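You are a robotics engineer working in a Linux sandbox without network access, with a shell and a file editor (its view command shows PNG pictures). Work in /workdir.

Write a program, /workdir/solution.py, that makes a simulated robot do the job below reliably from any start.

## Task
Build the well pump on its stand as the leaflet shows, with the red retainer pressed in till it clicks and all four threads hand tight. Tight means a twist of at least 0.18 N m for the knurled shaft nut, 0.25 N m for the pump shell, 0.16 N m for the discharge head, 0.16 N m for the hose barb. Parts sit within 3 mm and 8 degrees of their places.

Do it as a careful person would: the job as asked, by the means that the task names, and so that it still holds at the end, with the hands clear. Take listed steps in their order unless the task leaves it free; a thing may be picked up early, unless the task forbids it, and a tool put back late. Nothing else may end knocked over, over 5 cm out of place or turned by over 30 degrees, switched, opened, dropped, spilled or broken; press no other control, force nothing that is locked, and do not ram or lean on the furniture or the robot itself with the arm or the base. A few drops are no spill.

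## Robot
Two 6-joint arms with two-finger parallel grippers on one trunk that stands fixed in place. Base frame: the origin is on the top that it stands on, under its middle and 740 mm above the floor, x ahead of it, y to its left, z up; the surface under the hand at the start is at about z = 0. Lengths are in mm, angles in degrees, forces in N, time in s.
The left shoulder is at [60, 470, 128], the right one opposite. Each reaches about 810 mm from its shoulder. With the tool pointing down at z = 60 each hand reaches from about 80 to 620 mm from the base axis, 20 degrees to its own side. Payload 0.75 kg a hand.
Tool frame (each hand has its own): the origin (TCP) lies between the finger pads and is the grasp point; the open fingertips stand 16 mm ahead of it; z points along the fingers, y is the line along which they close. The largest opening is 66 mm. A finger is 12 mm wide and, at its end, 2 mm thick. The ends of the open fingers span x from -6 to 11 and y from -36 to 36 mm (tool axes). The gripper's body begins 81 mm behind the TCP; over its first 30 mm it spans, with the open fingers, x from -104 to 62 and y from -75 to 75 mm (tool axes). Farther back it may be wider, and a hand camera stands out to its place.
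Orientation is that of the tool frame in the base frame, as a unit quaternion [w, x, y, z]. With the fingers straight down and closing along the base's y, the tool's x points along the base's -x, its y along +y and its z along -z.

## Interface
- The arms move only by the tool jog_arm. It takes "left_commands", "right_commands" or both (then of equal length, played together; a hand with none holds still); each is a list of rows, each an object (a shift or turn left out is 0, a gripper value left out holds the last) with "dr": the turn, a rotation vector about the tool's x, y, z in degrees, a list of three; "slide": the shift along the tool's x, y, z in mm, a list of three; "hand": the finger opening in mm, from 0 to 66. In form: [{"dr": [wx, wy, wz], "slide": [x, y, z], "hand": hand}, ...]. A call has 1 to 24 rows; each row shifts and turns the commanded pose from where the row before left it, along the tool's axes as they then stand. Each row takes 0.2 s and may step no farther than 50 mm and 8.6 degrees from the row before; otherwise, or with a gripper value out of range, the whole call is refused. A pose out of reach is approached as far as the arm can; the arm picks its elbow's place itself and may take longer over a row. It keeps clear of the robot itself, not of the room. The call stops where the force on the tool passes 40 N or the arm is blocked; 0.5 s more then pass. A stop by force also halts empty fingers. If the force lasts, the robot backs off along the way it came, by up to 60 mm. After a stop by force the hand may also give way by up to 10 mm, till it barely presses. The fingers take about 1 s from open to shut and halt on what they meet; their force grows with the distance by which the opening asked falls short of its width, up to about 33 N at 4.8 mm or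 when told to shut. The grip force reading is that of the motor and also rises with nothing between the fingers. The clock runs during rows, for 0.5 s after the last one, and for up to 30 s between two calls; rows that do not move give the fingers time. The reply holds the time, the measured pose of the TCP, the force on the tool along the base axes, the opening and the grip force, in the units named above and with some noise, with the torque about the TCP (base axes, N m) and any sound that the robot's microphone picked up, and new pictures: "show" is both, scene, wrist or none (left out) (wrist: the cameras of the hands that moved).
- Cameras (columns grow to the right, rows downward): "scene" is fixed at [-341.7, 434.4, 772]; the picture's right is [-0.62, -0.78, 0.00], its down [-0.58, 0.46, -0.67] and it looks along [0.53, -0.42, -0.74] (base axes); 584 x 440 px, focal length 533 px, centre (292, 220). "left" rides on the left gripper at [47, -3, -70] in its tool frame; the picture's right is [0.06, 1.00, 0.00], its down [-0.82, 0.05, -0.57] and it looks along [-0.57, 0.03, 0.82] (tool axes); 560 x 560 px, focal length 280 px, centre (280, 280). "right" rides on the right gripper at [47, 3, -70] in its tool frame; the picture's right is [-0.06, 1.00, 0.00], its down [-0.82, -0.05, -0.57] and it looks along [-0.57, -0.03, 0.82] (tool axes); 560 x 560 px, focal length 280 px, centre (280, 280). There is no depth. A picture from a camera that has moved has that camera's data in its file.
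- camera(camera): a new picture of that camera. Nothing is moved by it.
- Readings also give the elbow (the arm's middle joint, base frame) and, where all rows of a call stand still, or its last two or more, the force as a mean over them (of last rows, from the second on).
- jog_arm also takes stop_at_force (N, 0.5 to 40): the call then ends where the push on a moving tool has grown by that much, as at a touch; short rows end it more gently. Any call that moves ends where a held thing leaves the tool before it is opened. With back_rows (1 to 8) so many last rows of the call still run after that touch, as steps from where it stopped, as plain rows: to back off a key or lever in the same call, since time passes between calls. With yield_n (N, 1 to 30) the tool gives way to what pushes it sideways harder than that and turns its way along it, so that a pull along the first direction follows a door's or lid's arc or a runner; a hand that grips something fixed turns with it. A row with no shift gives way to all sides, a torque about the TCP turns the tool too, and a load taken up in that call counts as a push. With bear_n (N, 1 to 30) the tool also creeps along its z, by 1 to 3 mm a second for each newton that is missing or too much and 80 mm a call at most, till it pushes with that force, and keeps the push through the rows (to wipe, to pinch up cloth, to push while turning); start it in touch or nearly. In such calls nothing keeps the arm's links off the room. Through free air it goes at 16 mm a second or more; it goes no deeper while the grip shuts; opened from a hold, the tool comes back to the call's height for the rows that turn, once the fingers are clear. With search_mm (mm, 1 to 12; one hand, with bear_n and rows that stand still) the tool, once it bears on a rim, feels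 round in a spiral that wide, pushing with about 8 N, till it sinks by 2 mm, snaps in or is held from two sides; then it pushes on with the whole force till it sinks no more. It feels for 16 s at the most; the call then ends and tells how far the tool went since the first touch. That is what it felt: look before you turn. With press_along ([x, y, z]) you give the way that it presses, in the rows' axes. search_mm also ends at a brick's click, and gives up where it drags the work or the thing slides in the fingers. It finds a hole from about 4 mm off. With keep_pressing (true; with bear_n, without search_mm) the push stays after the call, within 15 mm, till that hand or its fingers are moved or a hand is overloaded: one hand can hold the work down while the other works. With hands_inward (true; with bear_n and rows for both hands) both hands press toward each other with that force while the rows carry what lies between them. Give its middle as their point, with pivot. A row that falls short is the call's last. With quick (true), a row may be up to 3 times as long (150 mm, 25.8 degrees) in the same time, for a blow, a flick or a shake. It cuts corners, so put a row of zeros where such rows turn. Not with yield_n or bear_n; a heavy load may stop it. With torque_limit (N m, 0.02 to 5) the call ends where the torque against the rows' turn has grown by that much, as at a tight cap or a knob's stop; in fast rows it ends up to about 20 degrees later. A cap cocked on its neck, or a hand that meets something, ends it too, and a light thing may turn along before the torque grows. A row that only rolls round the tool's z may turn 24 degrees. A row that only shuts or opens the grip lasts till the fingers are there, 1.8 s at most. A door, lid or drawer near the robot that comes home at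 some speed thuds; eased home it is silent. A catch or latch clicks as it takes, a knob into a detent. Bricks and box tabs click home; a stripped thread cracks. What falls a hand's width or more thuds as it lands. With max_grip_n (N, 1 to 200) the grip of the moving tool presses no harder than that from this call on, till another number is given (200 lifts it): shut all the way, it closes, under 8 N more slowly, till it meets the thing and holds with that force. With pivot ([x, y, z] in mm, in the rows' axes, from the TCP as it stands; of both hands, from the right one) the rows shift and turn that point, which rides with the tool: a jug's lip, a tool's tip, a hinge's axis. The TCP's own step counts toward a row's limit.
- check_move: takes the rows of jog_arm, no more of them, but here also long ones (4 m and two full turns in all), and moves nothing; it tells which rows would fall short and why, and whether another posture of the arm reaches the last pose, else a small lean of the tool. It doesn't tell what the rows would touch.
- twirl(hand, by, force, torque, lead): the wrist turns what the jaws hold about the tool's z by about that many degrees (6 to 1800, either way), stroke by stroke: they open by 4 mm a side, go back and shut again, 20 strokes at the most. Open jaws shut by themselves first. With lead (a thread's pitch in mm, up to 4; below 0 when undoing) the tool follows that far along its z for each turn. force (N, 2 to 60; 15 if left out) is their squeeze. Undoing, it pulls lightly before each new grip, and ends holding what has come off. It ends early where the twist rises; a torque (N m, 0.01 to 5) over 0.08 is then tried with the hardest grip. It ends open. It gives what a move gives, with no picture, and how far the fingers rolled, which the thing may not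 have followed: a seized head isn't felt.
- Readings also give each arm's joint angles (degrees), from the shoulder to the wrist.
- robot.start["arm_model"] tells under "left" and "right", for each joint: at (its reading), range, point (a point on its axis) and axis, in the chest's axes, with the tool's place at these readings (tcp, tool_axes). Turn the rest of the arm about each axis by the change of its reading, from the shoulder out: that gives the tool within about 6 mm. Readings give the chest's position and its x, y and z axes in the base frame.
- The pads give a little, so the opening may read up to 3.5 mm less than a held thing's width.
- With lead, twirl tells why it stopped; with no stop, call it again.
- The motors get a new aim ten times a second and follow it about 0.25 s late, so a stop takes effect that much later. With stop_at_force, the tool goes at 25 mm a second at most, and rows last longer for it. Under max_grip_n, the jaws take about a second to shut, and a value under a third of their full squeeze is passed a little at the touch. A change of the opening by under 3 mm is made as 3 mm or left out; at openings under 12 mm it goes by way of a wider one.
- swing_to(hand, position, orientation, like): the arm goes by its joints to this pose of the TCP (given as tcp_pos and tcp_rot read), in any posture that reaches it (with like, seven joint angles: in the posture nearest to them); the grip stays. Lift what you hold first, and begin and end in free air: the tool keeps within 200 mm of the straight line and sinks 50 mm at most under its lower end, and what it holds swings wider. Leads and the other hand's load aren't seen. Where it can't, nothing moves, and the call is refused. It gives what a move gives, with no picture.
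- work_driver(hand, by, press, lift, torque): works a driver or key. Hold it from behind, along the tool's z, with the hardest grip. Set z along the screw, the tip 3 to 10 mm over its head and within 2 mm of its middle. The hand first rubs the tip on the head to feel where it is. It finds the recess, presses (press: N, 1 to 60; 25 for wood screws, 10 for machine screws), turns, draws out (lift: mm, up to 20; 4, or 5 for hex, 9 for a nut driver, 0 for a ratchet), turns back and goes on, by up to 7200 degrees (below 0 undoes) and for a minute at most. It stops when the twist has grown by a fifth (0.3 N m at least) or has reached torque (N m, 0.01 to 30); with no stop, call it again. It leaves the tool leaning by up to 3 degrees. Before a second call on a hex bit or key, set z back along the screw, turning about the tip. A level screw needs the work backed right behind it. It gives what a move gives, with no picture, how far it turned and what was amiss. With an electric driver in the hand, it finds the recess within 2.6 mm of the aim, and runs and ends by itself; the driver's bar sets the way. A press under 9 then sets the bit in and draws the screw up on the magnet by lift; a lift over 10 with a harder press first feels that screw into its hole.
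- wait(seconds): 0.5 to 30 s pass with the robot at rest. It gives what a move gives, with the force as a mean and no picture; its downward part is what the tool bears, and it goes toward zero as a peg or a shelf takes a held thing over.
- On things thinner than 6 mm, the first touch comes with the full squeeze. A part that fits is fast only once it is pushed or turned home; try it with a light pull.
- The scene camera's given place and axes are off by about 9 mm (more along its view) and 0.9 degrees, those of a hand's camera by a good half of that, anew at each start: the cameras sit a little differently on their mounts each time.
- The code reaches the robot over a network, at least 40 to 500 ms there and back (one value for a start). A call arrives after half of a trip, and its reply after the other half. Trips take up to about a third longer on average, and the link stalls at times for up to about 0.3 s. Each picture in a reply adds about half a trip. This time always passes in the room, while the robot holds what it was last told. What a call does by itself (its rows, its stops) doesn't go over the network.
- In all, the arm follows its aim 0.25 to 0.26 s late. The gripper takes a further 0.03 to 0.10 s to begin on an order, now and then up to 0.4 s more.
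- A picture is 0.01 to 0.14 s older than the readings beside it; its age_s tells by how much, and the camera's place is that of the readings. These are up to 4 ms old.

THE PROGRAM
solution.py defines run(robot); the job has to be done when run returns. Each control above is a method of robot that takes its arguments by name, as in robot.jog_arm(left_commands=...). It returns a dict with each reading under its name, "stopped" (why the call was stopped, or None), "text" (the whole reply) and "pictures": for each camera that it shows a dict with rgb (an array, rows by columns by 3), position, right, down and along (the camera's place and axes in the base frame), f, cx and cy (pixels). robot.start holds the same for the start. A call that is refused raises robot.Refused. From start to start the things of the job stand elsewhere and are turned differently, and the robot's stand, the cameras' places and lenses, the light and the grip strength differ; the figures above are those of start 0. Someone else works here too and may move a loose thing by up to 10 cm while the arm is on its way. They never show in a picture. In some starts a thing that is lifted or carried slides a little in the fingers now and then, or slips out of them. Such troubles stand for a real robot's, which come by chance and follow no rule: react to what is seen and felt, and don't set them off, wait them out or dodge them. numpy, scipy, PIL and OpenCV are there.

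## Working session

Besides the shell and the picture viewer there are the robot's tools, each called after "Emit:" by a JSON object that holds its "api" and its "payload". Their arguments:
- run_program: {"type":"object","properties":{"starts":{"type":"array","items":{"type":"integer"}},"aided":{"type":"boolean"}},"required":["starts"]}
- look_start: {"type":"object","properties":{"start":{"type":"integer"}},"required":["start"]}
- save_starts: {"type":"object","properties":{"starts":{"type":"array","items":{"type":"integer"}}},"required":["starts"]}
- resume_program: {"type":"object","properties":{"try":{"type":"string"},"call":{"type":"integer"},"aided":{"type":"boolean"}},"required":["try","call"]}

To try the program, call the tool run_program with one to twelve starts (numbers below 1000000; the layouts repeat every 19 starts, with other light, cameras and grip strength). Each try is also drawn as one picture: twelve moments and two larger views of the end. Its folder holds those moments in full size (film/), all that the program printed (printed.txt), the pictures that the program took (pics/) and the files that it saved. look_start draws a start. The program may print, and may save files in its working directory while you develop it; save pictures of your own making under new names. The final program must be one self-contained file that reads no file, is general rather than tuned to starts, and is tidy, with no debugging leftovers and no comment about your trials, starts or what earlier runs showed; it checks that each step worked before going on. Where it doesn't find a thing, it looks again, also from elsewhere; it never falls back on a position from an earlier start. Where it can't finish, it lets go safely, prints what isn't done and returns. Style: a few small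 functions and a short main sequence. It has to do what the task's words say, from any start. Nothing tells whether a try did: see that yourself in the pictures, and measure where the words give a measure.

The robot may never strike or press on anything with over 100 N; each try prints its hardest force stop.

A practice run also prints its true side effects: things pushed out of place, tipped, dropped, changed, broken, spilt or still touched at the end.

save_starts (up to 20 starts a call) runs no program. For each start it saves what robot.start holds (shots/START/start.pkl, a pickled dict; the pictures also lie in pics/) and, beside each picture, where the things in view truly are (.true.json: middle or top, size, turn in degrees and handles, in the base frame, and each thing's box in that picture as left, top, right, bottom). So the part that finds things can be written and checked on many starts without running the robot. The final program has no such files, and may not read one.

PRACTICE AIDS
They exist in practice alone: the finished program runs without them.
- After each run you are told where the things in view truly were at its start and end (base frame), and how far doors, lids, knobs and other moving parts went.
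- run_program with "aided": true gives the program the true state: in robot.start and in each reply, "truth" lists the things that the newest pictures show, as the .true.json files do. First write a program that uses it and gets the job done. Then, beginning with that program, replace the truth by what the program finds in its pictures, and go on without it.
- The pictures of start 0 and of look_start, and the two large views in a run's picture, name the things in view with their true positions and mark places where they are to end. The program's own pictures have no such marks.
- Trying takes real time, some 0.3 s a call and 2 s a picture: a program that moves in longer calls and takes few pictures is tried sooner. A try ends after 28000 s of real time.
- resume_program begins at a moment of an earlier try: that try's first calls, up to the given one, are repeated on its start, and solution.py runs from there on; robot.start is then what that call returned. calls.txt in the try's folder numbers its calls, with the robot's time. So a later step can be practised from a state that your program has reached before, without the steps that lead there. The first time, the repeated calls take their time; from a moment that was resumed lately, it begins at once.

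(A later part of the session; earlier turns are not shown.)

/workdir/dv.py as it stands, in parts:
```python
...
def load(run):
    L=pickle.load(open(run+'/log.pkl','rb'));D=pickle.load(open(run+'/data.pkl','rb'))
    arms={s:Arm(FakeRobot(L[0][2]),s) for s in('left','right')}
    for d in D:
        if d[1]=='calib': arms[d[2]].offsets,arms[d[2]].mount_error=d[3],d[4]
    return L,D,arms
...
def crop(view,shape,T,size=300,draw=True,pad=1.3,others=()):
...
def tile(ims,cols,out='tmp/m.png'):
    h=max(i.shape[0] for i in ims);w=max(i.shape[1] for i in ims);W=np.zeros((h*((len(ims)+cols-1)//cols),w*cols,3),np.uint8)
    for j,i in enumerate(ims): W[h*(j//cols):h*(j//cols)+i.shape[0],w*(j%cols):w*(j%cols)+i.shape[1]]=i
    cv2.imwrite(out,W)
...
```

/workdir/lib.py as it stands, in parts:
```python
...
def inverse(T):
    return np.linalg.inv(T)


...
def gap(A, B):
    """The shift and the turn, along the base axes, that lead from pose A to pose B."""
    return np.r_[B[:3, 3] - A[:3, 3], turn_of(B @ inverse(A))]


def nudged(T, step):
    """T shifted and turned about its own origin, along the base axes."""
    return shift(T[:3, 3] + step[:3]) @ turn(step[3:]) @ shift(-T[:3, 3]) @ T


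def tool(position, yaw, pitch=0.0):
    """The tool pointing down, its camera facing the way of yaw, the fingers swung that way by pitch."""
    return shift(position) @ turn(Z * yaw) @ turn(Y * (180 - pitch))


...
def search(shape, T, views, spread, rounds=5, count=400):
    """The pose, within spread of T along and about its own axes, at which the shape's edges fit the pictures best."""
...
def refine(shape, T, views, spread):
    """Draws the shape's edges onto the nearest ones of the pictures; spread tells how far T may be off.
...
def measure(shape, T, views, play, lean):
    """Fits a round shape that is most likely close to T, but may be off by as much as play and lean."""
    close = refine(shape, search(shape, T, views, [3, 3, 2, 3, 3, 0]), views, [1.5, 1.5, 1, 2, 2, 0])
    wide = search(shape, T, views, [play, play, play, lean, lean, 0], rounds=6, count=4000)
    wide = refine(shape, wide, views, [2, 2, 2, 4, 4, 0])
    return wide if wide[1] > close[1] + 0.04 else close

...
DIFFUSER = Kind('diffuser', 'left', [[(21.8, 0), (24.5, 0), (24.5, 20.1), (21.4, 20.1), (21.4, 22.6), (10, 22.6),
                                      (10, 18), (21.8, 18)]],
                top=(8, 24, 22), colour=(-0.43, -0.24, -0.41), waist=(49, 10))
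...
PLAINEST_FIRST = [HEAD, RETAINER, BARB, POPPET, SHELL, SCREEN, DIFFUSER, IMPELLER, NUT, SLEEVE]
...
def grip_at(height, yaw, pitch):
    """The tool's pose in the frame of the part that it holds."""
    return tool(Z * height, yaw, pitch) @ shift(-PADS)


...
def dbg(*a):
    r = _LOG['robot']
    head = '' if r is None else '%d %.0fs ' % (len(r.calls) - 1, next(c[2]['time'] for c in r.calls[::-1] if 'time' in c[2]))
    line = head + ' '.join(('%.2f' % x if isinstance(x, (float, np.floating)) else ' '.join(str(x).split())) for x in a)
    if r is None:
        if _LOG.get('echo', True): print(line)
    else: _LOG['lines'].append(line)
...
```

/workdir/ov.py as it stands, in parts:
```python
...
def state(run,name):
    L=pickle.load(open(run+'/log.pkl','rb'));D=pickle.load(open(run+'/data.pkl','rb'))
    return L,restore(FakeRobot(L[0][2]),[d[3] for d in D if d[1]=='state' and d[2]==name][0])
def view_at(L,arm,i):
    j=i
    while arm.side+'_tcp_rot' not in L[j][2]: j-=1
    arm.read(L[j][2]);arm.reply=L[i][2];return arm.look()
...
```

View /workdir/runs/041_start45/film.png

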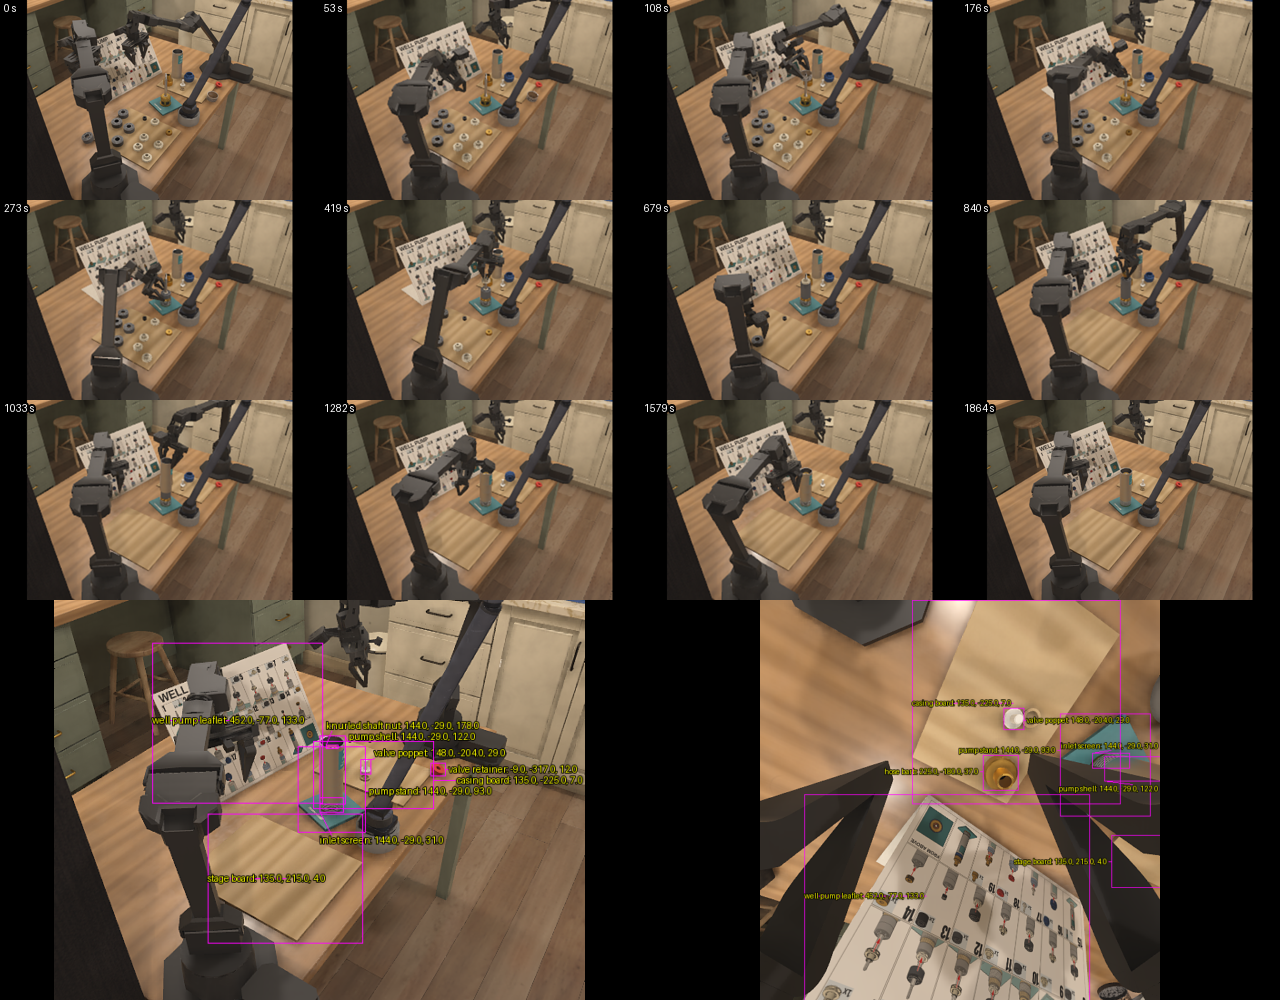

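```bash
cd /workdir && cat ov.py | head -60; python - <<'EOF'
import pickle
L=pickle.load(open('/workdir/runs/041_start45/log.pkl','rb'))
last=None
for i in range(600,740):
    for t in L[i][2].get('truth',[]):
        if 'head' in t['name']:
            s={k:v for k,v in t.items() if k not in('name','box','boxes')}
            if s!=last: print(i,s)
            last=s
print(L[610][2]['text'][:900])
print(L[704][2]['text'][:900])
for r in L[704][1]['right_commands'][:10]: print({k:[round(x,1) for x in v] for k,v in r.items()})
for r in L[610][1]['right_commands'][:10]: print({k:[round(x,1) for x in v] for k,v in r.items()})
EOF
```

```text
"""ov.py RUN call step side [part]: overlay of the stand fit in one picture"""
from dv import *
def state(run,name):
    L=pickle.load(open(run+'/log.pkl','rb'));D=pickle.load(open(run+'/data.pkl','rb'))
    return L,restore(FakeRobot(L[0][2]),[d[3] for d in D if d[1]=='state' and d[2]==name][0])
def view_at(L,arm,i):
    j=i
    while arm.side+'_tcp_rot' not in L[j][2]: j-=1
    arm.read(L[j][2]);arm.reply=L[i][2];return arm.look()
def full(view,items,s=1.5):
    im=cv2.resize(view.rgb,None,fx=s,fy=s,interpolation=cv2.INTER_CUBIC)[...,::-1].copy()
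    for sh,T,col in items:
        for v,p,n in sightings(sh,T,[view]):
            for q in (v.project(p+T[:3,3])+.5)*s-.5: cv2.circle(im,tuple((q*16).round().astype(int)),12,col,-1,cv2.LINE_AA,4)
    return im
time: 1159.1
left_tcp_pos: [195.1, 260.3, 252.1]
left_tcp_rot: [-0.124, 0.261, 0.957, 0.0]
left_contact_force: [0.3, -0.1, -0.2]
left_ft_torque: [-0.03, -0.04, -0.01]
left_width: 42.0
left_grip_force: 0.0
left_joint angles: [50.7, -13.4, 0.0, 101.2, 8.4, 103.9, 21.2]
left_elbow: [51.9, 479.0, 434.2]
right_tcp_pos: [122.1, -253.3, 231.8]
right_tcp_rot: [0.042, -0.45, 0.892, -0.005]
right_contact_force: [0.2, -1.1, -2.4]
right_ft_torque: [0.04, 0.01, 0.03]
right_width: 5.8
right_grip_force: 0.1
right_joint angles: [77.5, -27.1, 0.0, 115.4, -4.0, 89.2, 23.8]
right_elbow: [41.9, -552.0, 422.1]
right joints allow a turn about the tool's z of: [150.0, -190.0]
chest position: [0.0, -0.1, 127.8]
chest axes: [[1.0, 0.0, 0.0], [0.0, 1.0, 0.0], [0.0, 0.0, 1.0]]
heard: thud
stops so far: 1, the hardest at 41 N
stopped in row 6 (right hand): the held thing left the tool; the commanded pose is now the
time: 1477.6
left_tcp_pos: [197.5, 257.4, 252.8]
left_tcp_rot: [-0.127, 0.263, 0.957, 0.006]
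left_contact_force: [-0.1, 0.5, -0.2]
left_ft_torque: [0.0, -0.02, -0.02]
left_width: 66.0
left_grip_force: 0.1
left_joint angles: [50.9, -12.3, 0.0, 100.0, 8.2, 104.5, 21.3]
left_elbow: [55.9, 474.0, 434.1]
right_tcp_pos: [110.2, -308.4, 97.6]
right_tcp_rot: [0.111, 0.716, -0.678, -0.128]
right_contact_force: [-2.5, -2.0, -0.5]
right_ft_torque: [0.0, 0.0, -0.01]
right_width: 22.1
right_grip_force: 0.0
right_joint angles: [53.7, -24.1, 0.0, 142.0, 16.7, 74.0, -45.8]
right_elbow: [20.0, -525.0, 426.0]
right joints allow a turn about the tool's z of: [220.0, -130.0]
chest position: [0.0, -0.1, 127.8]
chest axes: [[1.0, 0.0, 0.0], [0.0, 1.0, 0.0], [0.0, 0.0, 1.0]]
stops so far: 1, the hardest at 41 N
stopped in row 8 (right hand): the held thing left the tool; the commanded pose is now the measured 
{'slide': [-1.8, 8.8, 2.3], 'dr': [-4.0, 2.4, 4.6]}
{'slide': [-0.9, 7.6, 0.2], 'dr': [-2.9, 3.0, 4.5]}
{'slide': [0.4, 6.8, -0.3], 'dr': [-2.2, 3.5, 4.5]}
{'slide': [1.5, 5.9, -0.8], 'dr': [-1.5, 3.9, 4.6]}
{'slide': [2.4, 4.8, -1.4], 'dr': [-0.7, 4.1, 4.7]}
{'slide': [3.0, 3.6, -2.0], 'dr': [0.1, 4.1, 4.8]}
{'slide': [3.3, 2.4, -2.7], 'dr': [1.0, 4.0, 4.9]}
{'slide': [3.3, 1.1, -3.4], 'dr': [1.8, 3.7, 5.1]}
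{'slide': [0.0, 0.0, -0.0], 'dr': [0.0, 0.0, -0.0]}
{'slide': [-2.0, -1.0, 1.5], 'dr': [2.7, 2.7, 5.0]}
{'slide': [-9.0, 3.8, -28.6], 'dr': [0.6, -0.3, 3.6]}
{'slide': [-5.4, 5.2, -29.8], 'dr': [0.3, -0.3, 3.8]}
{'slide': [-1.6, 5.1, -30.7], 'dr': [0.2, -0.4, 3.9]}
{'slide': [2.1, 4.3, -31.3], 'dr': [0.1, -0.4, 3.9]}
{'slide': [5.6, 2.7, -31.4], 'dr': [0.1, -0.3, 4.0]}
{'slide': [0.0, 0.0, 0.0], 'dr': [-0.0, 0.0, 0.0]}
{'slide': [-31.0, 17.7, -8.6], 'dr': [-0.2, 0.9, -4.4]}
{'slide': [-31.4, 14.5, -7.9], 'dr': [-0.2, 0.2, -3.8]}
{'slide': [-31.9, 13.0, -4.0], 'dr': [-0.2, 0.2, -3.8]}
{'slide': [-31.9, 11.4, -0.1], 'dr': [-0.2, 0.1, -3.8]}
```

```bash
cd /workdir && grep -l "slipped\|slid in" runs/0[34]*/dbg.txt; grep "slipped\|slid in\|left the tool" runs/0[34]*/dbg.txt | cut -c1-200; cat > tmp/v1.py <<'EOF'
import sys; sys.path.insert(0,'/workdir')
from ov import *
L,b=state('runs/041_start45','s14')
arm=b.arms[0]
ims=[]
for i in (627,682,699,700,703):
    ims.append(L[i][2]['pictures']['right']['rgb'][...,::-1])
ims.append(L[684][2]['pictures']['right']['rgb'][...,::-1] if 'pictures' in L[684][2] and 'right' in L[684][2]['pictures'] else ims[0]*0)
cv2.imwrite('tmp/a.png',np.vstack([np.hstack(ims[:3]),np.hstack(ims[3:])]))
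EOF
OMP_NUM_THREADS=1 python tmp/v1.py
```

```text
runs/037_start4/dbg.txt
runs/038_start19/dbg.txt
runs/041_start45/dbg.txt
runs/037_start4/dbg.txt:29 91s CUT right ['stopped in row 4 (right hand): the held thing left the tool; the commanded pose is now the measured one']
runs/037_start4/dbg.txt:29 91s TROUBLE the inlet screen slipped out of the fingers
runs/038_start19/dbg.txt:473 917s CUT right ['stopped in row 4 (right hand): the held thing left the tool; the commanded pose is now the measured one']
runs/038_start19/dbg.txt:473 917s TROUBLE the pump shell slipped out of the fingers
runs/041_start45/dbg.txt:610 1159s CUT right ['stopped in row 6 (right hand): the held thing left the tool; the commanded pose is now the measured one']
runs/041_start45/dbg.txt:610 1159s TROUBLE the discharge head slipped out of the fingers
runs/041_start45/dbg.txt:704 1478s CUT right ['stopped in row 8 (right hand): the held thing left the tool; the commanded pose is now the measured one']
runs/041_start45/dbg.txt:704 1478s TROUBLE the discharge head slipped out of the fingers
```

View /workdir/tmp/a.png

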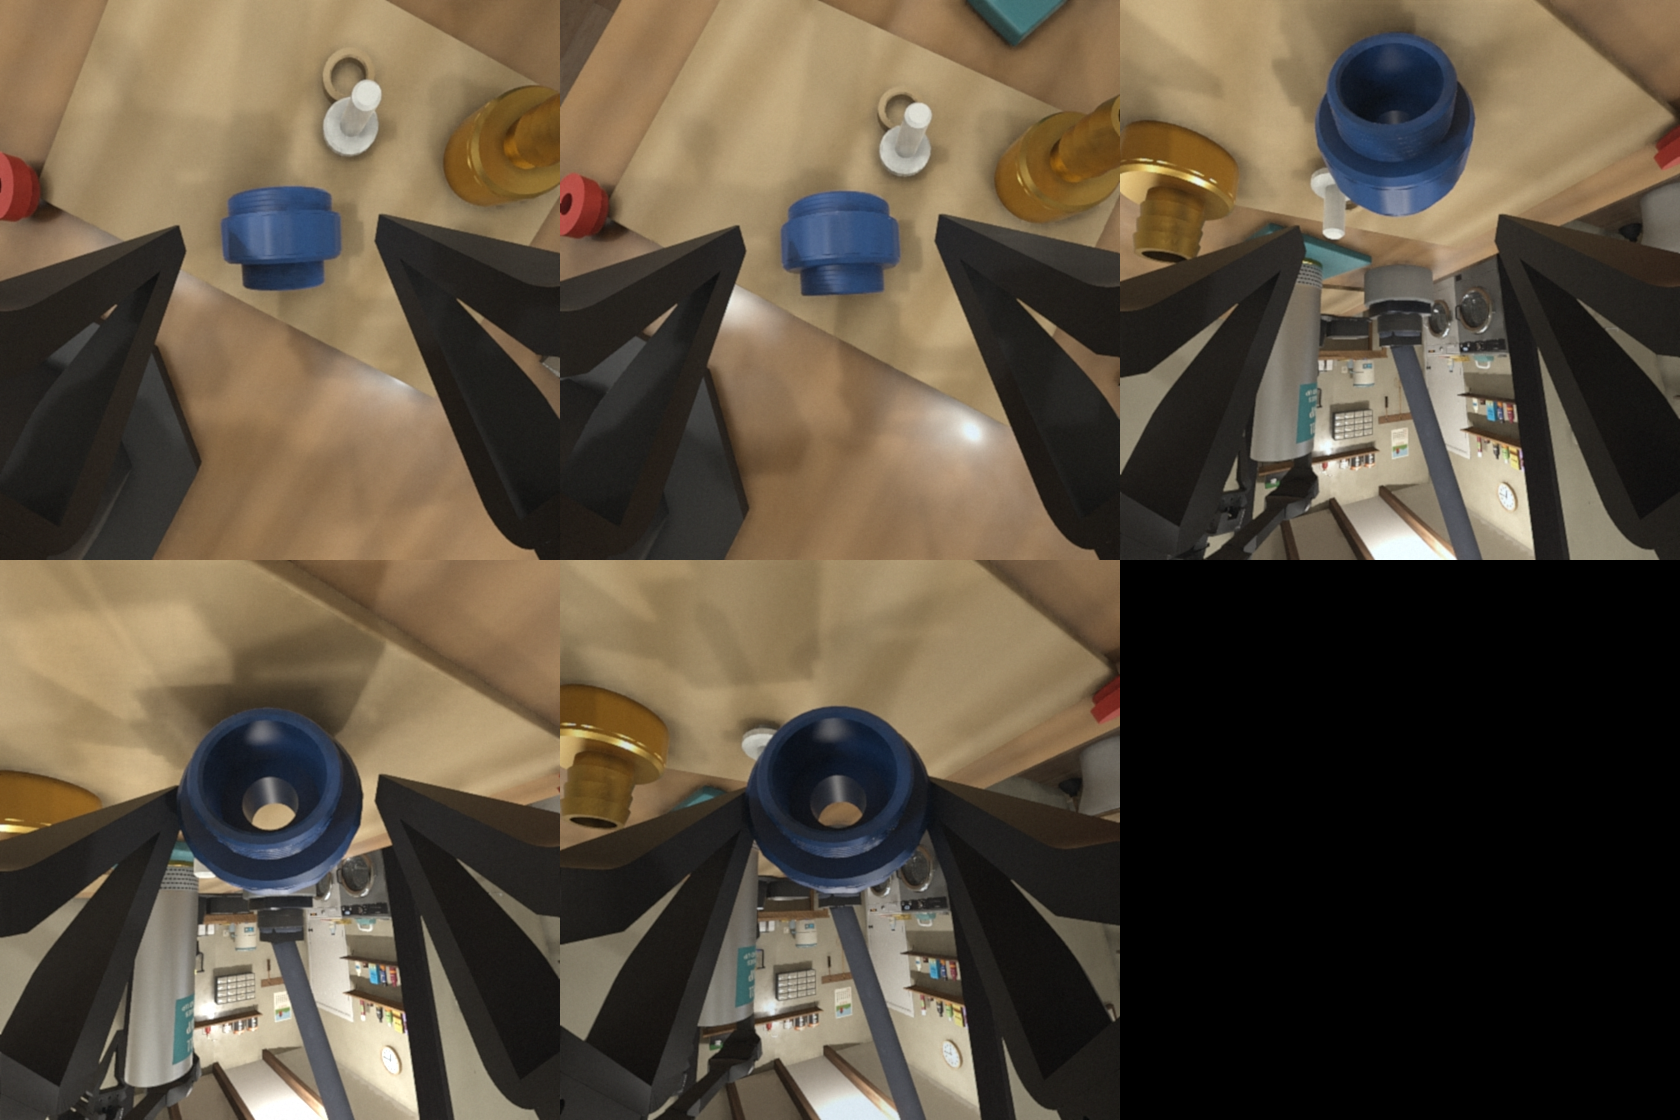

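```bash
cd /workdir && head -30 runs/041_start50/dbg.txt | grep -v "found\| not " | cut -c1-200; python ep.py runs/041_start50 "diffuser" 105 150 | cut -c1-230
```

```text
12 32s fingers 0.68
12 32s calib right [-0. 0.33 0.05 -1.61 1.81 0.28 9.67 -5.11 -6.02 0.12 0.35 0.19] 3434 1727 0.23
12 32s trunk [-2.07 -1.89 0.1 ] 0.40
12 32s stand [183.51 -26.27 -0.09] 6.17 0.53
12 32s label -163
22 68s fingers 0.65
22 68s calib left [ -0. -0.18 -0.15 1.01 -2.33 0.6 4.55 6.28 -10.2 0.48 -0.29 0.05] 1701 752 0.26
22 68s trunk [12.21 -0.23 1.24] 0.46
22 68s stand [183.57 -24.79 2.31] 5.93 0.58
105 T(2 1 z175 t5) trim [-0.4 -0.0 -0.0]
106 T(2 1 z166 t5) press [-0.6 -0.5 163.9] F-0.4 Fz 1.2
107 T(1 3 z156 t5) press [-0.7 -1.6 154.2] F-0.4 Fz 1.3
108 T(1 1 z145 t6) press [0.3 -0.5 143.6] F-0.8 Fz 1.3
109 T(0 2 z135 t6) press [0.7 -1.0 133.2] F-0.7 Fz 1.1
110 T(0 2 z125 t5) press [0.9 -1.6 123.1] F-0.6 Fz 0.6
111 T(2 0 z118 t5) press [0.0 1.4 116.0] F1.0 Fz 0.8
112 T(1 2 z105 t5) press [0.2 -1.4 103.6] F-0.7 Fz 1.0
113 T(2 1 z96 t5) press [-0.6 -0.2 93.9] F-0.4 Fz 0.8
114 T(1 2 z85 t5) press [-0.4 -0.4 83.6] F-0.6 Fz 1.0
115 T(2 2 z75 t5) press [-0.5 -0.4 73.5] F-0.6 Fz 1.0
116 T(1 1 z71 t6) trim [0.1 0.5 0.0]
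117 T(1 1 z62 t6) press [0.6 0.2 60.6] F0.1 Fz 4.4
118 T(1 1 z62 t7) press [1.0 0.5 60.5] F4.7 Fz 12.7
119 T(1 0 z62 t8) press [1.4 0.6 60.4] F8.9 Fz 16.0; CAUGHT 60.4 57
120 T(0 0 z62 t8) 
121 T(0 2 z66 t6) back 4.2 [0.31, -0.07, -2.0]
122 T(1 2 z70 t6) back 8.3 [-0.06, -0.36, -2.0]
123  load [-0.32 -0.16 1.0 -0.12 0.16 0.18] 0.60 46.8; stand [0.2 0.14 0.27] 0.48 0.61
124 T(1 2 z71 t6) trim [1.3 -0.0 0.0]
125 T(2 2 z68 t6) trim [0.2 -0.0 2.3]
126 T(2 1 z62 t7) press [1.1 0.4 60.3] F1.6 Fz 6.4
127 T(1 1 z62 t7) press [1.4 0.5 60.2] F6.2 Fz 14.3
128 T(1 1 z62 t8) press [1.7 0.4 60.1] F8.9 Fz 18.4; CAUGHT 60.1 57
130 T(1 2 z67 t7) back 4.5 [-0.09, 0.15, -2.0]
131 T(1 2 z69 t7) back 6.7 [1.6, -4.3, -1.9]
132  load [0.2 0.32 0.48 -0.12 0.12 0.19] 0.61 46.8; stand [0.17 0.15 0.16] 0.47 0.70
133 T(2 1 z71 t7) trim [2.2 0.7 0.0]
134 T(2 2 z70 t7) trim [1.9 0.4 1.1]
135 T(2 1 z73 t7) trim [2.0 0.8 -1.5]
136 T(2 1 z72 t6) trim [1.8 1.2 -0.3]
137 T(1 2 z69 t7) 
138 T(2 1 z62 t7) press [2.4 0.4 59.9] F1.4 Fz 7.0
139 T(1 0 z62 t8) press [2.8 0.5 59.9] F6.0 Fz 12.7
140  press [3.0 0.5 59.7] F8.9 Fz 16.9; CAUGHT 59.7 57
142 T(2 2 z65 t7) back 2.6 [-2.1, -1.1, -3.0]
143 T(2 1 z68 t7) back 5.7 [-1.8, -0.24, -2.7]
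144  load [0.11 -0.19 -0.2 0.04 -0.11 -0.06] 0.59 46.8; stand [-0.09 -0.27 0.06] 0.46 0.66
145 T(2 2 z68 t7) trim [-0.6 0.0 0.8]
146 T(2 1 z62 t7) press [-0.1 0.5 59.7] F1.9 Fz 4.8
147 T(1 1 z62 t8) press [0.1 0.8 59.8] F6.4 Fz 12.0
148 T(1 0 z62 t8) press [0.4 0.8 59.7] F9.0 Fz 15.4; CAUGHT 59.7 57
149 T(1 1 z63 t8) 
150 T(0 2 z67 t7) back 4.1 [1.2, -2.1, -2.4]
```

```bash
cd /workdir && sed -n 1,100p runs/041_start50/dbg.txt | grep "^22 " | cut -c1-120; grep -h "calib" runs/04[01]*/dbg.txt | awk '{print $4,$(NF-2),$(NF-1),$NF}' | sort | tr '\n' ';'; echo; grep -A12 "===== s2" runs/041_start50/dbg.txt | cut -c1-170; cat dv.py
```

```text
22 68s fingers 0.65
22 68s calib left [ -0. -0.18 -0.15 1.01 -2.33 0.6 4.55 6.28 -10.2 0.48 -0.29 0.05] 1701 752 0.26
22 68s trunk [12.21 -0.23 1.24] 0.46
22 68s stand [183.57 -24.79 2.31] 5.93 0.58
22 68s found diffuser [178.73 295.27 9.68] 0.00 0.70
22 68s found diffuser [300.06 293.17 7.84] 13.22 0.70
22 68s found diffuser [177.23 213.13 9.3 ] 0.00 0.70
22 68s found diffuser [251.46 211.72 10.08] 0.00 0.67
22 68s found diffuser [266.58 112.19 9.67] 0.00 0.67
22 68s found impeller [101.2 214.54 10.4 ] 0.00 0.77
22 68s found impeller [102.74 296.45 10.18] 0.00 0.73
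22 68s found impeller [ 36.21 312.64 10.12] 0.00 0.73
22 68s found impeller [ 27.37 215.94 10.17] 0.00 0.75
22 68s found impeller [118.75 88.52 10.22] 21.99 0.75
22 68s found shaft nut [ 40.66 123.94 10.55] 0.00 0.68
22 68s found bearing sleeve [199.34 159.54 9.4 ] 0.00 0.80
22 68s ===== s0 inlet screen
22 68s fetch 20.71
22 68s pick right inlet screen [ 29.88 -201.93 9.14] 0.00 pitch 52.00
left 1440 684 0.26;left 1441 744 0.24;left 1549 658 0.25;left 1701 752 0.26;left 1774 677 0.27;left 1825 1000 0.27;left 2008 750 0.26;left 2063 970 0.24;left 2310 867 0.28;left 2404 1138 0.23;left 2428 1131 0.30;left 2470 1049 0.25;left 2497 980 0.25;left 2607 1103 0.22;left 2619 1279 0.28;left 2798 1303 0.28;left 2991 1434 0.27;left 3082 1389 0.25;left 3429 1390 0.21;left 4023 2000 0.23;right 1032 471 0.29;right 1473 676 0.25;right 1612 701 0.30;right 1998 641 0.28;right 2074 948 0.25;right 2215 844 0.27;right 2328 1134 0.22;right 2372 923 0.24;right 2503 1005 0.21;right 2546 1146 0.28;right 2607 1229 0.32;right 2659 1327 0.23;right 2866 1392 0.25;right 2971 1361 0.24;right 3004 1273 0.23;right 3057 1480 0.21;right 3206 1447 0.23;right 3434 1727 0.23;right 3499 1767 0.22;right 925 426 0.28;
91 208s ===== s2 diffuser
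91 208s fetch 12.06
91 208s pick left diffuser [266.58 112.19 9.67] 0.00 pitch 52.00
93 220s look diffuser [ 0.19 -0.33 0.72 0.03 -0.02 0. ] 0.67
94 222s look diffuser [-0.53 -0.03 0.35 -0.01 0.37 -0.01] 0.55
94 222s trim [-0.94 -1.44 1.67] [-0.2 0.06 0.13]
95 223s trim [-1.49 -0.12 -2.13] [-0.09 0.1 -0.07]
96 224s trim [ 0.31 2.47 -1.04] [ 0.4 -0.28 0.29]
97 225s trim [ 1.02 0.87 -1.11] [ 0.25 -0.29 -0.17]
98 227s gripped 46.90 [ 0.82 0.15 -1.84 0.2 -0.24 -0.34]
99 228s fitting 6.42 220 57 [-59.03 34.78 90.9 -66.25 51.2 108.64]
101 237s load [ 0.92 -0.99 1.77 -0.13 5.15 0.17] 0.60 46.80
101 237s stand [ 0.1 -0.23 0.15] 0.62 0.33
"""offline helpers"""
import pickle,sys,json,glob,re
import lib
from lib import *
class FakeRobot:
    def __init__(s,start): s.start=start
def load(run):
    L=pickle.load(open(run+'/log.pkl','rb'));D=pickle.load(open(run+'/data.pkl','rb'))
    arms={s:Arm(FakeRobot(L[0][2]),s) for s in('left','right')}
    for d in D:
        if d[1]=='calib': arms[d[2]].offsets,arms[d[2]].mount_error=d[3],d[4]
    return L,D,arms
class Lazy:
    def __init__(s,*a): s.a=a
    def __call__(s): return View(*s.a)
def shots(L,arm,lo=1,hi=1e9):
    out={};arm.angles=np.zeros(6)
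    for i,(n,k,r) in enumerate(L):
        if arm.side+'_tcp_pos' in r: arm.read(r)
        if lo<=i<=hi and arm.side in r.get('pictures',{}): out[i]=Lazy(arm,arm.angles.copy(),arm.width,r['pictures'][arm.side])
    return out
def truth(s):
    T={}
    for f in glob.glob(f'shots/{s}/pics/*.true.json'):
        for t in json.load(open(f))['things']: T[(t['name'],tuple(t['centre']))]=t
    return list(T.values())
def crop(view,shape,T,size=300,draw=True,pad=1.3,others=()):
    c=apply(T,[0,0,shape.height/2]);u=view.project(c);R=np.hypot(shape.radius,shape.height/2)*pad*view.f/max(((c-view.eye)@view.camera[:3,2]),30)
    s=size/2/R;M=np.array([[-s,0,size/2+s*u[0]],[0,-s,size/2+s*u[1]]])
    im=cv2.warpAffine(view.rgb,M,(size,size),flags=cv2.INTER_CUBIC)[...,::-1].copy()
    if draw:
        for sh,TT,col in ((shape,T,(0,255,0)),)+tuple(others):
          for v,p,n in sightings(sh,TT,[view]):
            for q in v.project(p+TT[:3,3])@M[:,:2].T+M[:,2]: cv2.circle(im,tuple((q*16).round().astype(int)),10,col,-1,cv2.LINE_AA,4)
    return im
def label(im,t): cv2.putText(im,t,(3,14),0,.45,(0,0,0),3);cv2.putText(im,t,(3,14),0,.45,(255,255,255),1);return im
def tile(ims,cols,out='tmp/m.png'):
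    h=max(i.shape[0] for i in ims);w=max(i.shape[1] for i in ims);W=np.zeros((h*((len(ims)+cols-1)//cols),w*cols,3),np.uint8)
    for j,i in enumerate(ims): W[h*(j//cols):h*(j//cols)+i.shape[0],w*(j%cols):w*(j%cols)+i.shape[1]]=i
    cv2.imwrite(out,W)
def plane(v,o,a,b,ra,rb,s,grid=10):
    A,B=np.meshgrid(np.arange(ra[0],ra[1],1/s),np.arange(rb[1],rb[0],-1/s))
    uv=v.project(np.array(o)+A[...,None]*a+B[...,None]*b).astype(np.float32)
    im=cv2.remap(v.rgb,uv[...,0],uv[...,1],cv2.INTER_CUBIC)[...,::-1].copy()
    if grid:
        for g in range(-500,500,grid):
            if ra[0]<g<ra[1]: x=int(round((g-ra[0])*s));im[::4,x]=(0,255,0);cv2.putText(im,str(g),(x-8,10),0,.35,(0,255,255))
            if rb[0]<g<rb[1]: y=int(round((rb[1]-g)*s));im[y,::4]=(0,255,0);cv2.putText(im,str(g),(0,y+3),0,.35,(0,255,255))
    return im
def sideview(v,T,r,z0,z1,s,grid=5):
    d=v.eye-T[:3,3];a=np.cross(T[:3,2],d);a/=length(a);return plane(v,T[:3,3],a,T[:3,2],(-r,r),(z0,z1),s,grid)
def state(run,name):
    d=[d for d in pickle.load(open(run+'/data.pkl','rb')) if d[1]=='state' and d[2]==name][-1]
    return restore(None,d[3])
def rshots(run,arm,lo=1,hi=1e9): return shots(pickle.load(open(run+'/log.pkl','rb')),arm,lo,hi)
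def plot(panels,w=1100,h=130,out='tmp/m.png'):
    ims=[]
    for curves in panels:
        im=np.full((h,w,3),255,np.uint8);lo=min(np.min(c) for c in curves);hi=max(np.max(c) for c in curves)+1e-6
        y=lambda v:(h-8-(np.asarray(v)-lo)/(hi-lo)*(h-16))
        if lo<0<hi: cv2.line(im,(0,int(y(0))),(w,int(y(0))),(200,200,200))
        for c,col in zip(curves,((255,0,0),(0,0,255),(0,150,0),(0,0,0))):
            P=np.c_[np.linspace(45,w-5,len(c)),y(c)].astype(np.int32);cv2.polylines(im,[P],False,col,1,cv2.LINE_AA)
            for p in P: cv2.circle(im,tuple(p),2,col,-1)
        cv2.putText(im,'%.2f'%hi,(0,12),0,.4,0);cv2.putText(im,'%.2f'%lo,(0,h-4),0,.4,0);im[-1]=0;ims.append(im)
    cv2.imwrite(out,np.vstack(ims))
```

```bash
cd /workdir && cat > lt.py <<'EOF'
"""lt.py RUNNO..: measured in-hand turn at line-up, and true tilt at the first press"""
import pickle,sys,re,glob,numpy as np
rows=[]
for no in sys.argv[1:]:
  for run in sorted(glob.glob('runs/%s_start*'%no)):
    L=pickle.load(open(run+'/log.pkl','rb'));kind=None;loads=[];done=True
    for l in open(run+'/dbg.txt'):
        w=l.split()
        if len(w)<3 or not w[0].isdigit(): continue
        i=int(w[0])
        if w[2]=='pick':
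            kind=' '.join(w[4:]).split(' [')[0];pitch=float(w[-1]);tilt0=float(w[-3]);loads=[];done=False
        if w[2]=='set': done=True
        if w[2]=='load' and not done:
            v=[float(x) for x in re.findall(r'\[([^\]]*)\]',l)[0].split()];loads.append(v+[float(l.split(']')[1].split()[0])])
        if w[2]=='press' and not done and loads:
            done=True
            T=L[i][2].get('truth',[]);st=[t for t in T if t['name']=='pump stand'];t=[t for t in T if kind in t['name']]
            if t and st:
                t=max(t,key=lambda t:t['centre'][2])
                if t['centre'][2]>150:
                    tot=np.sum(loads,0)
                    rows.append((kind,pitch,tilt0,tot[3],tot[4],loads[-1][6],t.get('tilt') or 0,run.split('/')[1],i))
pickle.dump(rows,open('tmp/lt.pkl','wb'))
for kind in sorted({r[0] for r in rows}):
    R=[r for r in rows if r[0]==kind];a=np.array([r[1:7] for r in R])
    print(kind,len(R),'meas rx %.1f+-%.1f ry %.1f+-%.1f'%(a[:,2].mean(),a[:,2].std(),a[:,3].mean(),a[:,3].std()),'true tilt mean %.1f'%a[:,5].mean())
    for r in R:
        if r[6]>=4 or abs(r[4])>3.5: print('    p%d t0=%.0f rx %.1f ry %.1f sup %.2f TRUE %s %s@%d'%r[1:])
EOF
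python lt.py 039 040 041
```

```text
bearing sleeve 27 meas rx -0.6+-0.9 ry -0.4+-0.8 true tilt mean 1.8
diffuser 131 meas rx 0.1+-0.3 ry 0.1+-1.1 true tilt mean 0.8
    p52 t0=0 rx -0.2 ry 4.3 sup 0.57 TRUE 4 039_start32@103
    p52 t0=2 rx 0.1 ry 2.1 sup 0.48 TRUE 4 040_start34@110
    p52 t0=0 rx 0.2 ry 4.0 sup 0.55 TRUE 4 040_start37@112
    p52 t0=0 rx 0.2 ry 5.4 sup 0.54 TRUE 5 041_start39@103
    p52 t0=11 rx 0.1 ry 4.0 sup 0.49 TRUE 5 041_start42@110
    p52 t0=0 rx 0.0 ry 5.2 sup 0.64 TRUE 5 041_start50@103
discharge head 3 meas rx -0.0+-0.2 ry 0.2+-0.2 true tilt mean 0.7
impeller 130 meas rx 0.1+-0.3 ry -0.2+-0.8 true tilt mean 0.5
    p45 t0=22 rx -0.3 ry -4.2 sup 0.75 TRUE 0 039_start31@64
    p30 t0=22 rx 0.2 ry -5.8 sup 0.71 TRUE 1 041_start50@276
inlet screen 28 meas rx 0.1+-0.4 ry 1.4+-1.1 true tilt mean 1.9
    p52 t0=0 rx 0.4 ry 4.3 sup 0.53 TRUE 4 041_start39@30
pump shell 28 meas rx -0.0+-0.4 ry -0.1+-0.4 true tilt mean 0.6
retainer 1 meas rx 0.1+-0.0 ry 0.1+-0.0 true tilt mean 0.0
shaft nut 25 meas rx -0.2+-0.7 ry 0.4+-1.5 true tilt mean 1.0
    p0 t0=0 rx -0.3 ry 4.2 sup 0.60 TRUE 0 041_start44@409
valve poppet 25 meas rx 0.1+-0.8 ry 0.3+-0.9 true tilt mean 1.0
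```

```bash
cd /workdir && cat > tmp/v2.py <<'EOF'
import sys; sys.path.insert(0,'/workdir')
from ov import *
ims=[]
for run,i in (('runs/041_start50',101),('runs/041_start39',101),('runs/041_start42',108)):
    L,b=state(run,'s2');arm=b.arms[1]
    lines=[l for l in open(run+'/dbg.txt') if ' load ' in l and abs(int(l.split()[0])-i)<4];print(lines)
    i=int(lines[0].split()[0])
    v=view_at(L,arm,i)
    held=inverse(grip_at(10,0,52))
    T0=v.tool@held
    Ta,sa=refine(DIFFUSER.shape,search(DIFFUSER.shape,T0,[v],[3,3,3,0,0,0]),[v],[2,2,2,.01,.01,0])
    Tb,sb=measure(DIFFUSER.shape,T0,[v],9,20)
    print(gap(held,inverse(v.tool)@Ta),sa,gap(held,inverse(v.tool)@Tb),sb)
    ims+=[crop(v,DIFFUSER.shape,Ta,520,False,1.0),crop(v,DIFFUSER.shape,Ta,520,True,1.0),crop(v,DIFFUSER.shape,Tb,520,True,1.0)]
tile(ims,3,'tmp/a.png')
EOF
OMP_NUM_THREADS=1 python tmp/v2.py
```

```text
['101 237s load [ 0.92 -0.99 1.77 -0.13 5.15 0.17] 0.60 46.80\n', '102 239s load [-0.51 -0.17 0.75 0.18 0.06 -0.28] 0.64 46.80\n']
[ 0.76 -0.61  1.5   0.   -0.   -0.  ] 0.7279276303518681 [ 0.56 -0.63  1.65  0.05 -0.52 -0.06] 0.783420641496087
['102 271s load [ 0.68 1.12 1.76 0.23 5.39 -0.34] 0.54 47.90\n']
[ 0.43  0.9   0.99 -0.   -0.    0.  ] 0.6452453562819765 [ 0.28  1.06  1.18 -0.12 -0.17  0.16] 0.6489323799722261
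['109 247s load [ 0.17 0.11 2.7 0.11 3.96 -0.08] 0.49 47.80\n']
[-1.3   0.17  2.1  -0.    0.    0.  ] 0.346019908639587 [-0.71 -0.18  2.84  0.56  2.48 -0.71] 0.5390406386207698
```

View /workdir/tmp/a.png

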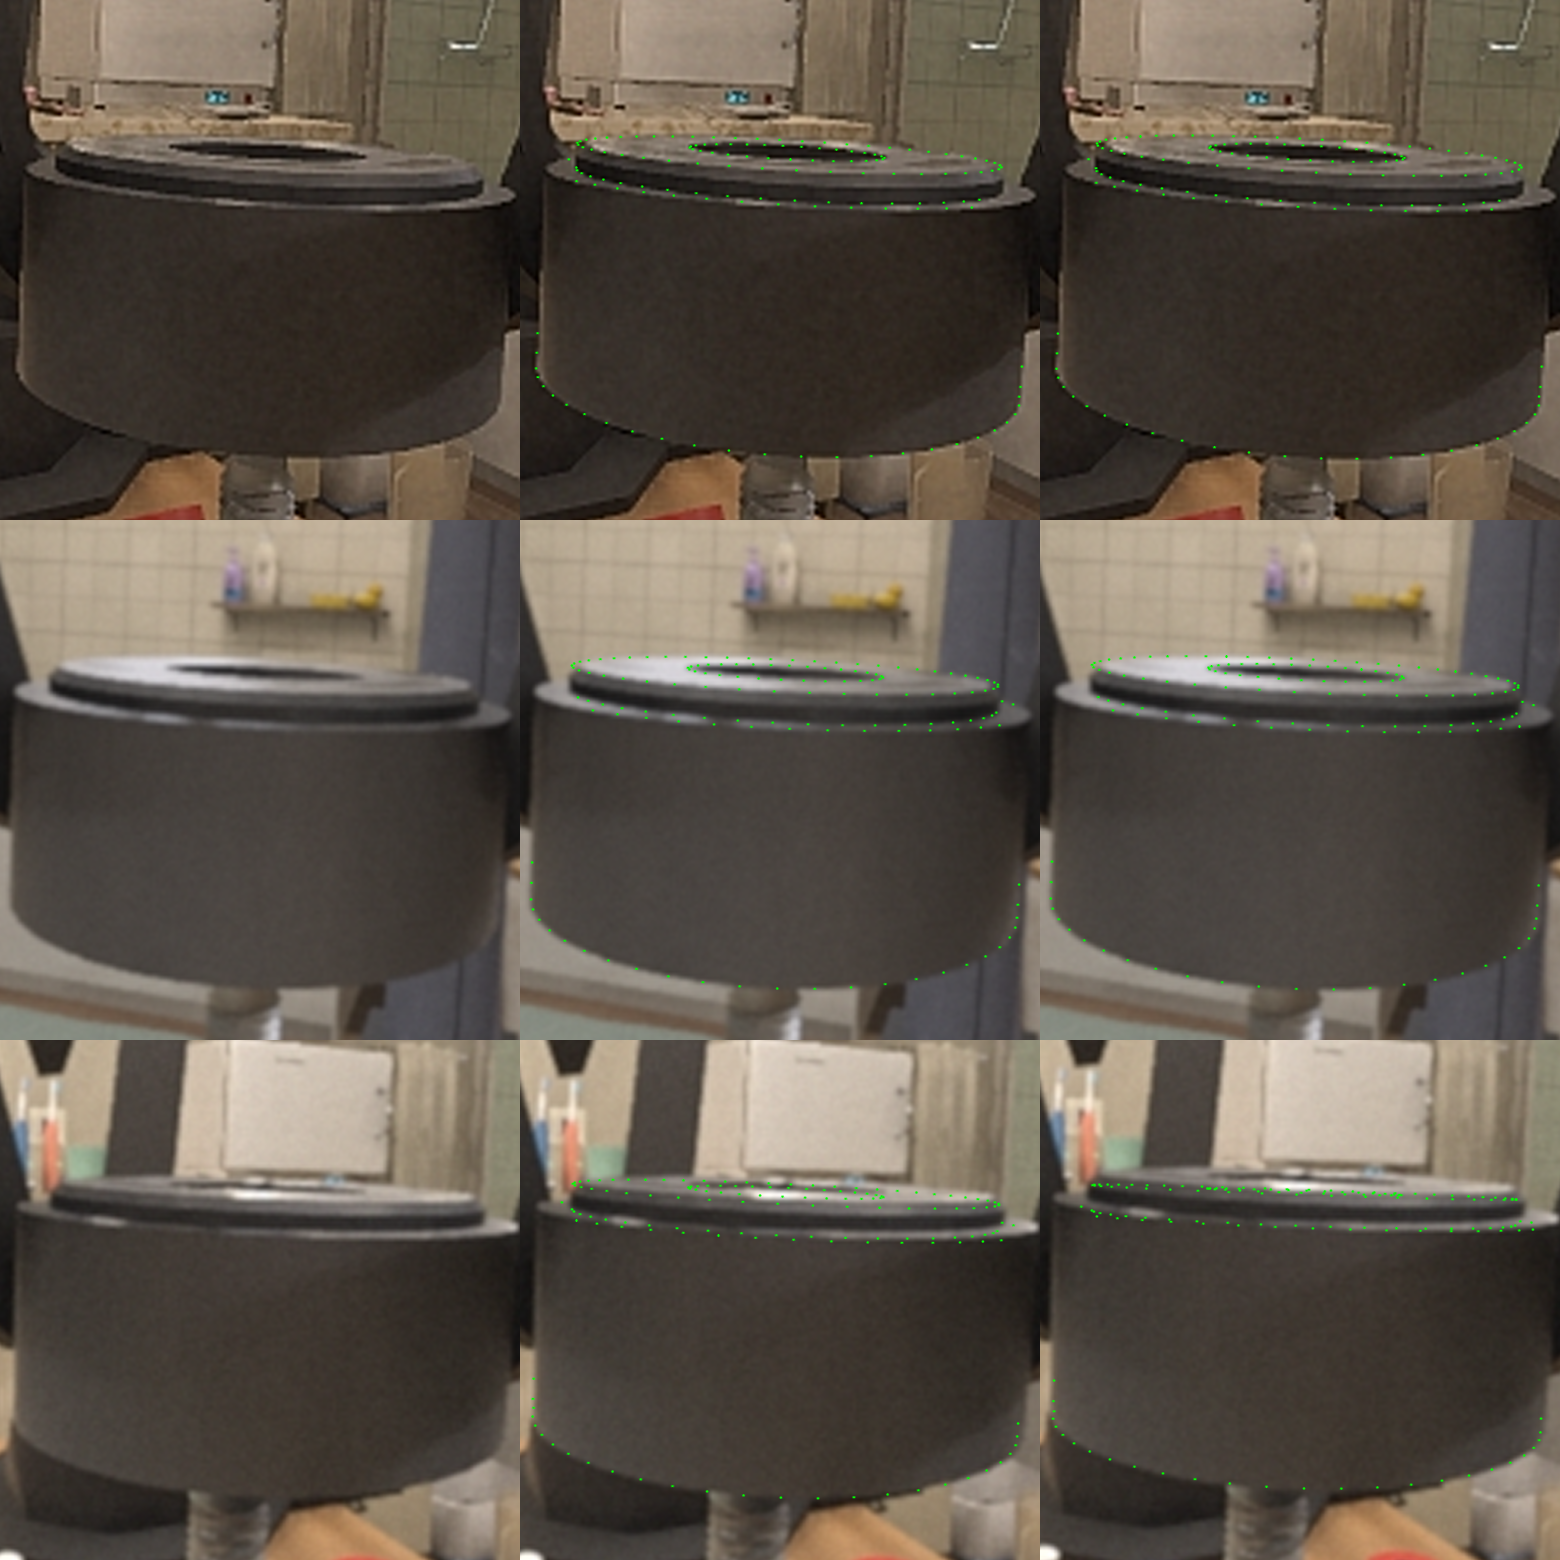

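```bash
cd /workdir && cat > lm.py <<'EOF'
"""lm.py RUNNO..: offline test of the in-hand measure variants"""
from ov import *
import lib
KINDS={k.name:k for k in PLAINEST_FIRST}
rng=np.random.default_rng(1)
def cands(shape,T,views,play,lean):
    a=refine(shape,search(shape,T,views,[3,3,3,0,0,0]),views,[1.5,1.5,1,2,2,0])
    b=refine(shape,search(shape,T,views,[3,3,2,3,3,0]),views,[1.5,1.5,1,2,2,0])
    c=refine(shape,search(shape,T,views,[play,play,play,lean,lean,0],rounds=6,count=4000),views,[2,2,2,4,4,0])
    return a,b,c
out=[]
for run in sys.argv[2:]:
    L,b=state(run,'s0');done=True
    for l in open(run+'/dbg.txt'):
        w=l.split()
        if len(w)<3 or not w[0].isdigit(): continue
        if w[2]=='pick':
            kind=KINDS[' '.join(w[4:]).split(' [')[0]];pitch=float(w[-1]);tilt0=float(w[-3]);done=tilt0>5;arm=b.arms[w[3]=='left'];fit=False
        if w[2]=='fitting': fit=True
        if w[2]=='load' and not done and fit:
            done=True;v=view_at(L,arm,int(w[0]))
            held=inverse(grip_at(kind.waist[1],0,pitch))
            for rep in range(2):
                T=v.tool@nudged(held,rng.normal(0,1,6)*[1,.5,1,.4,.5,.3])
                C=cands(kind.shape,T,[v],9,20)
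                out.append((run,int(w[0]),kind.name,pitch,[(np.r_[gap(held,inverse(v.tool)@X_),s]) for X_,s in C]))
pickle.dump(out,open(sys.argv[1],'wb'))
EOF
export OMP_NUM_THREADS=1; (python lm.py tmp/lm1.pkl runs/041_start* &  python lm.py tmp/lm2.pkl runs/040_start* runs/039_start3*; wait) ; cat > lm2.py <<'EOF'
import pickle,numpy as np
out=pickle.load(open('tmp/lm1.pkl','rb'))+pickle.load(open('tmp/lm2.pkl','rb'))
for name,bonus in (('old',(-9,.04,0)),('a only',(9,0,0)),('a+wide',(.04,-9,0)),('a+wide.08',(.08,-9,0)),('3: .04 .04',(.04,.04,0)),('3: .07 .04',(.07,.04,0)),('3: .1 .06',(.1,.06,0))):
    s=name.ljust(12)
    for kind in sorted({o[2] for o in out}):
        e=[]
        for o in out:
            if o[2]==kind:
                C=np.array(o[4]);c=C[(C[:,6]+bonus).argmax()];e.append(np.hypot(c[3],c[4]))
        e=np.array(e);s+=' %s %.1f/%d/%d'%(kind[-5:],np.sqrt((e**2).mean()),(e>3).sum(),len(e))
    print(s)
EOF
python lm2.py
```

```text
old          leeve 1.7/0/46 fuser 1.0/4/200  head 0.5/0/30  barb 0.6/0/40 eller 0.9/0/214 creen 1.8/1/28 shell 0.8/0/48 ainer 1.3/1/26 t nut 2.5/8/44 oppet 3.6/3/40
a only       leeve 0.6/0/46 fuser 0.7/0/200  head 0.4/0/30  barb 0.5/0/40 eller 0.7/0/214 creen 0.6/0/28 shell 0.5/0/48 ainer 0.8/0/26 t nut 0.8/0/44 oppet 0.6/0/40
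a+wide       leeve 0.9/0/46 fuser 0.7/1/200  head 0.4/0/30  barb 0.5/0/40 eller 0.8/0/214 creen 0.8/0/28 shell 0.8/0/48 ainer 1.1/1/26 t nut 2.4/8/44 oppet 0.6/0/40
a+wide.08    leeve 0.7/0/46 fuser 0.7/1/200  head 0.4/0/30  barb 0.5/0/40 eller 0.7/0/214 creen 0.8/0/28 shell 0.8/0/48 ainer 0.9/0/26 t nut 2.2/7/44 oppet 0.6/0/40
3: .04 .04   leeve 1.1/0/46 fuser 0.8/2/200  head 0.5/0/30  barb 0.6/0/40 eller 0.9/0/214 creen 1.3/1/28 shell 0.8/0/48 ainer 1.3/1/26 t nut 2.4/8/44 oppet 1.0/0/40
3: .07 .04   leeve 0.9/0/46 fuser 0.7/1/200  head 0.4/0/30  barb 0.5/0/40 eller 0.7/0/214 creen 1.2/1/28 shell 0.8/0/48 ainer 0.9/0/26 t nut 2.3/8/44 oppet 0.7/0/40
3: .1 .06    leeve 0.8/0/46 fuser 0.7/0/200  head 0.4/0/30  barb 0.5/0/40 eller 0.7/0/214 creen 1.0/0/28 shell 0.8/0/48 ainer 0.9/0/26 t nut 2.1/6/44 oppet 0.7/0/40
```

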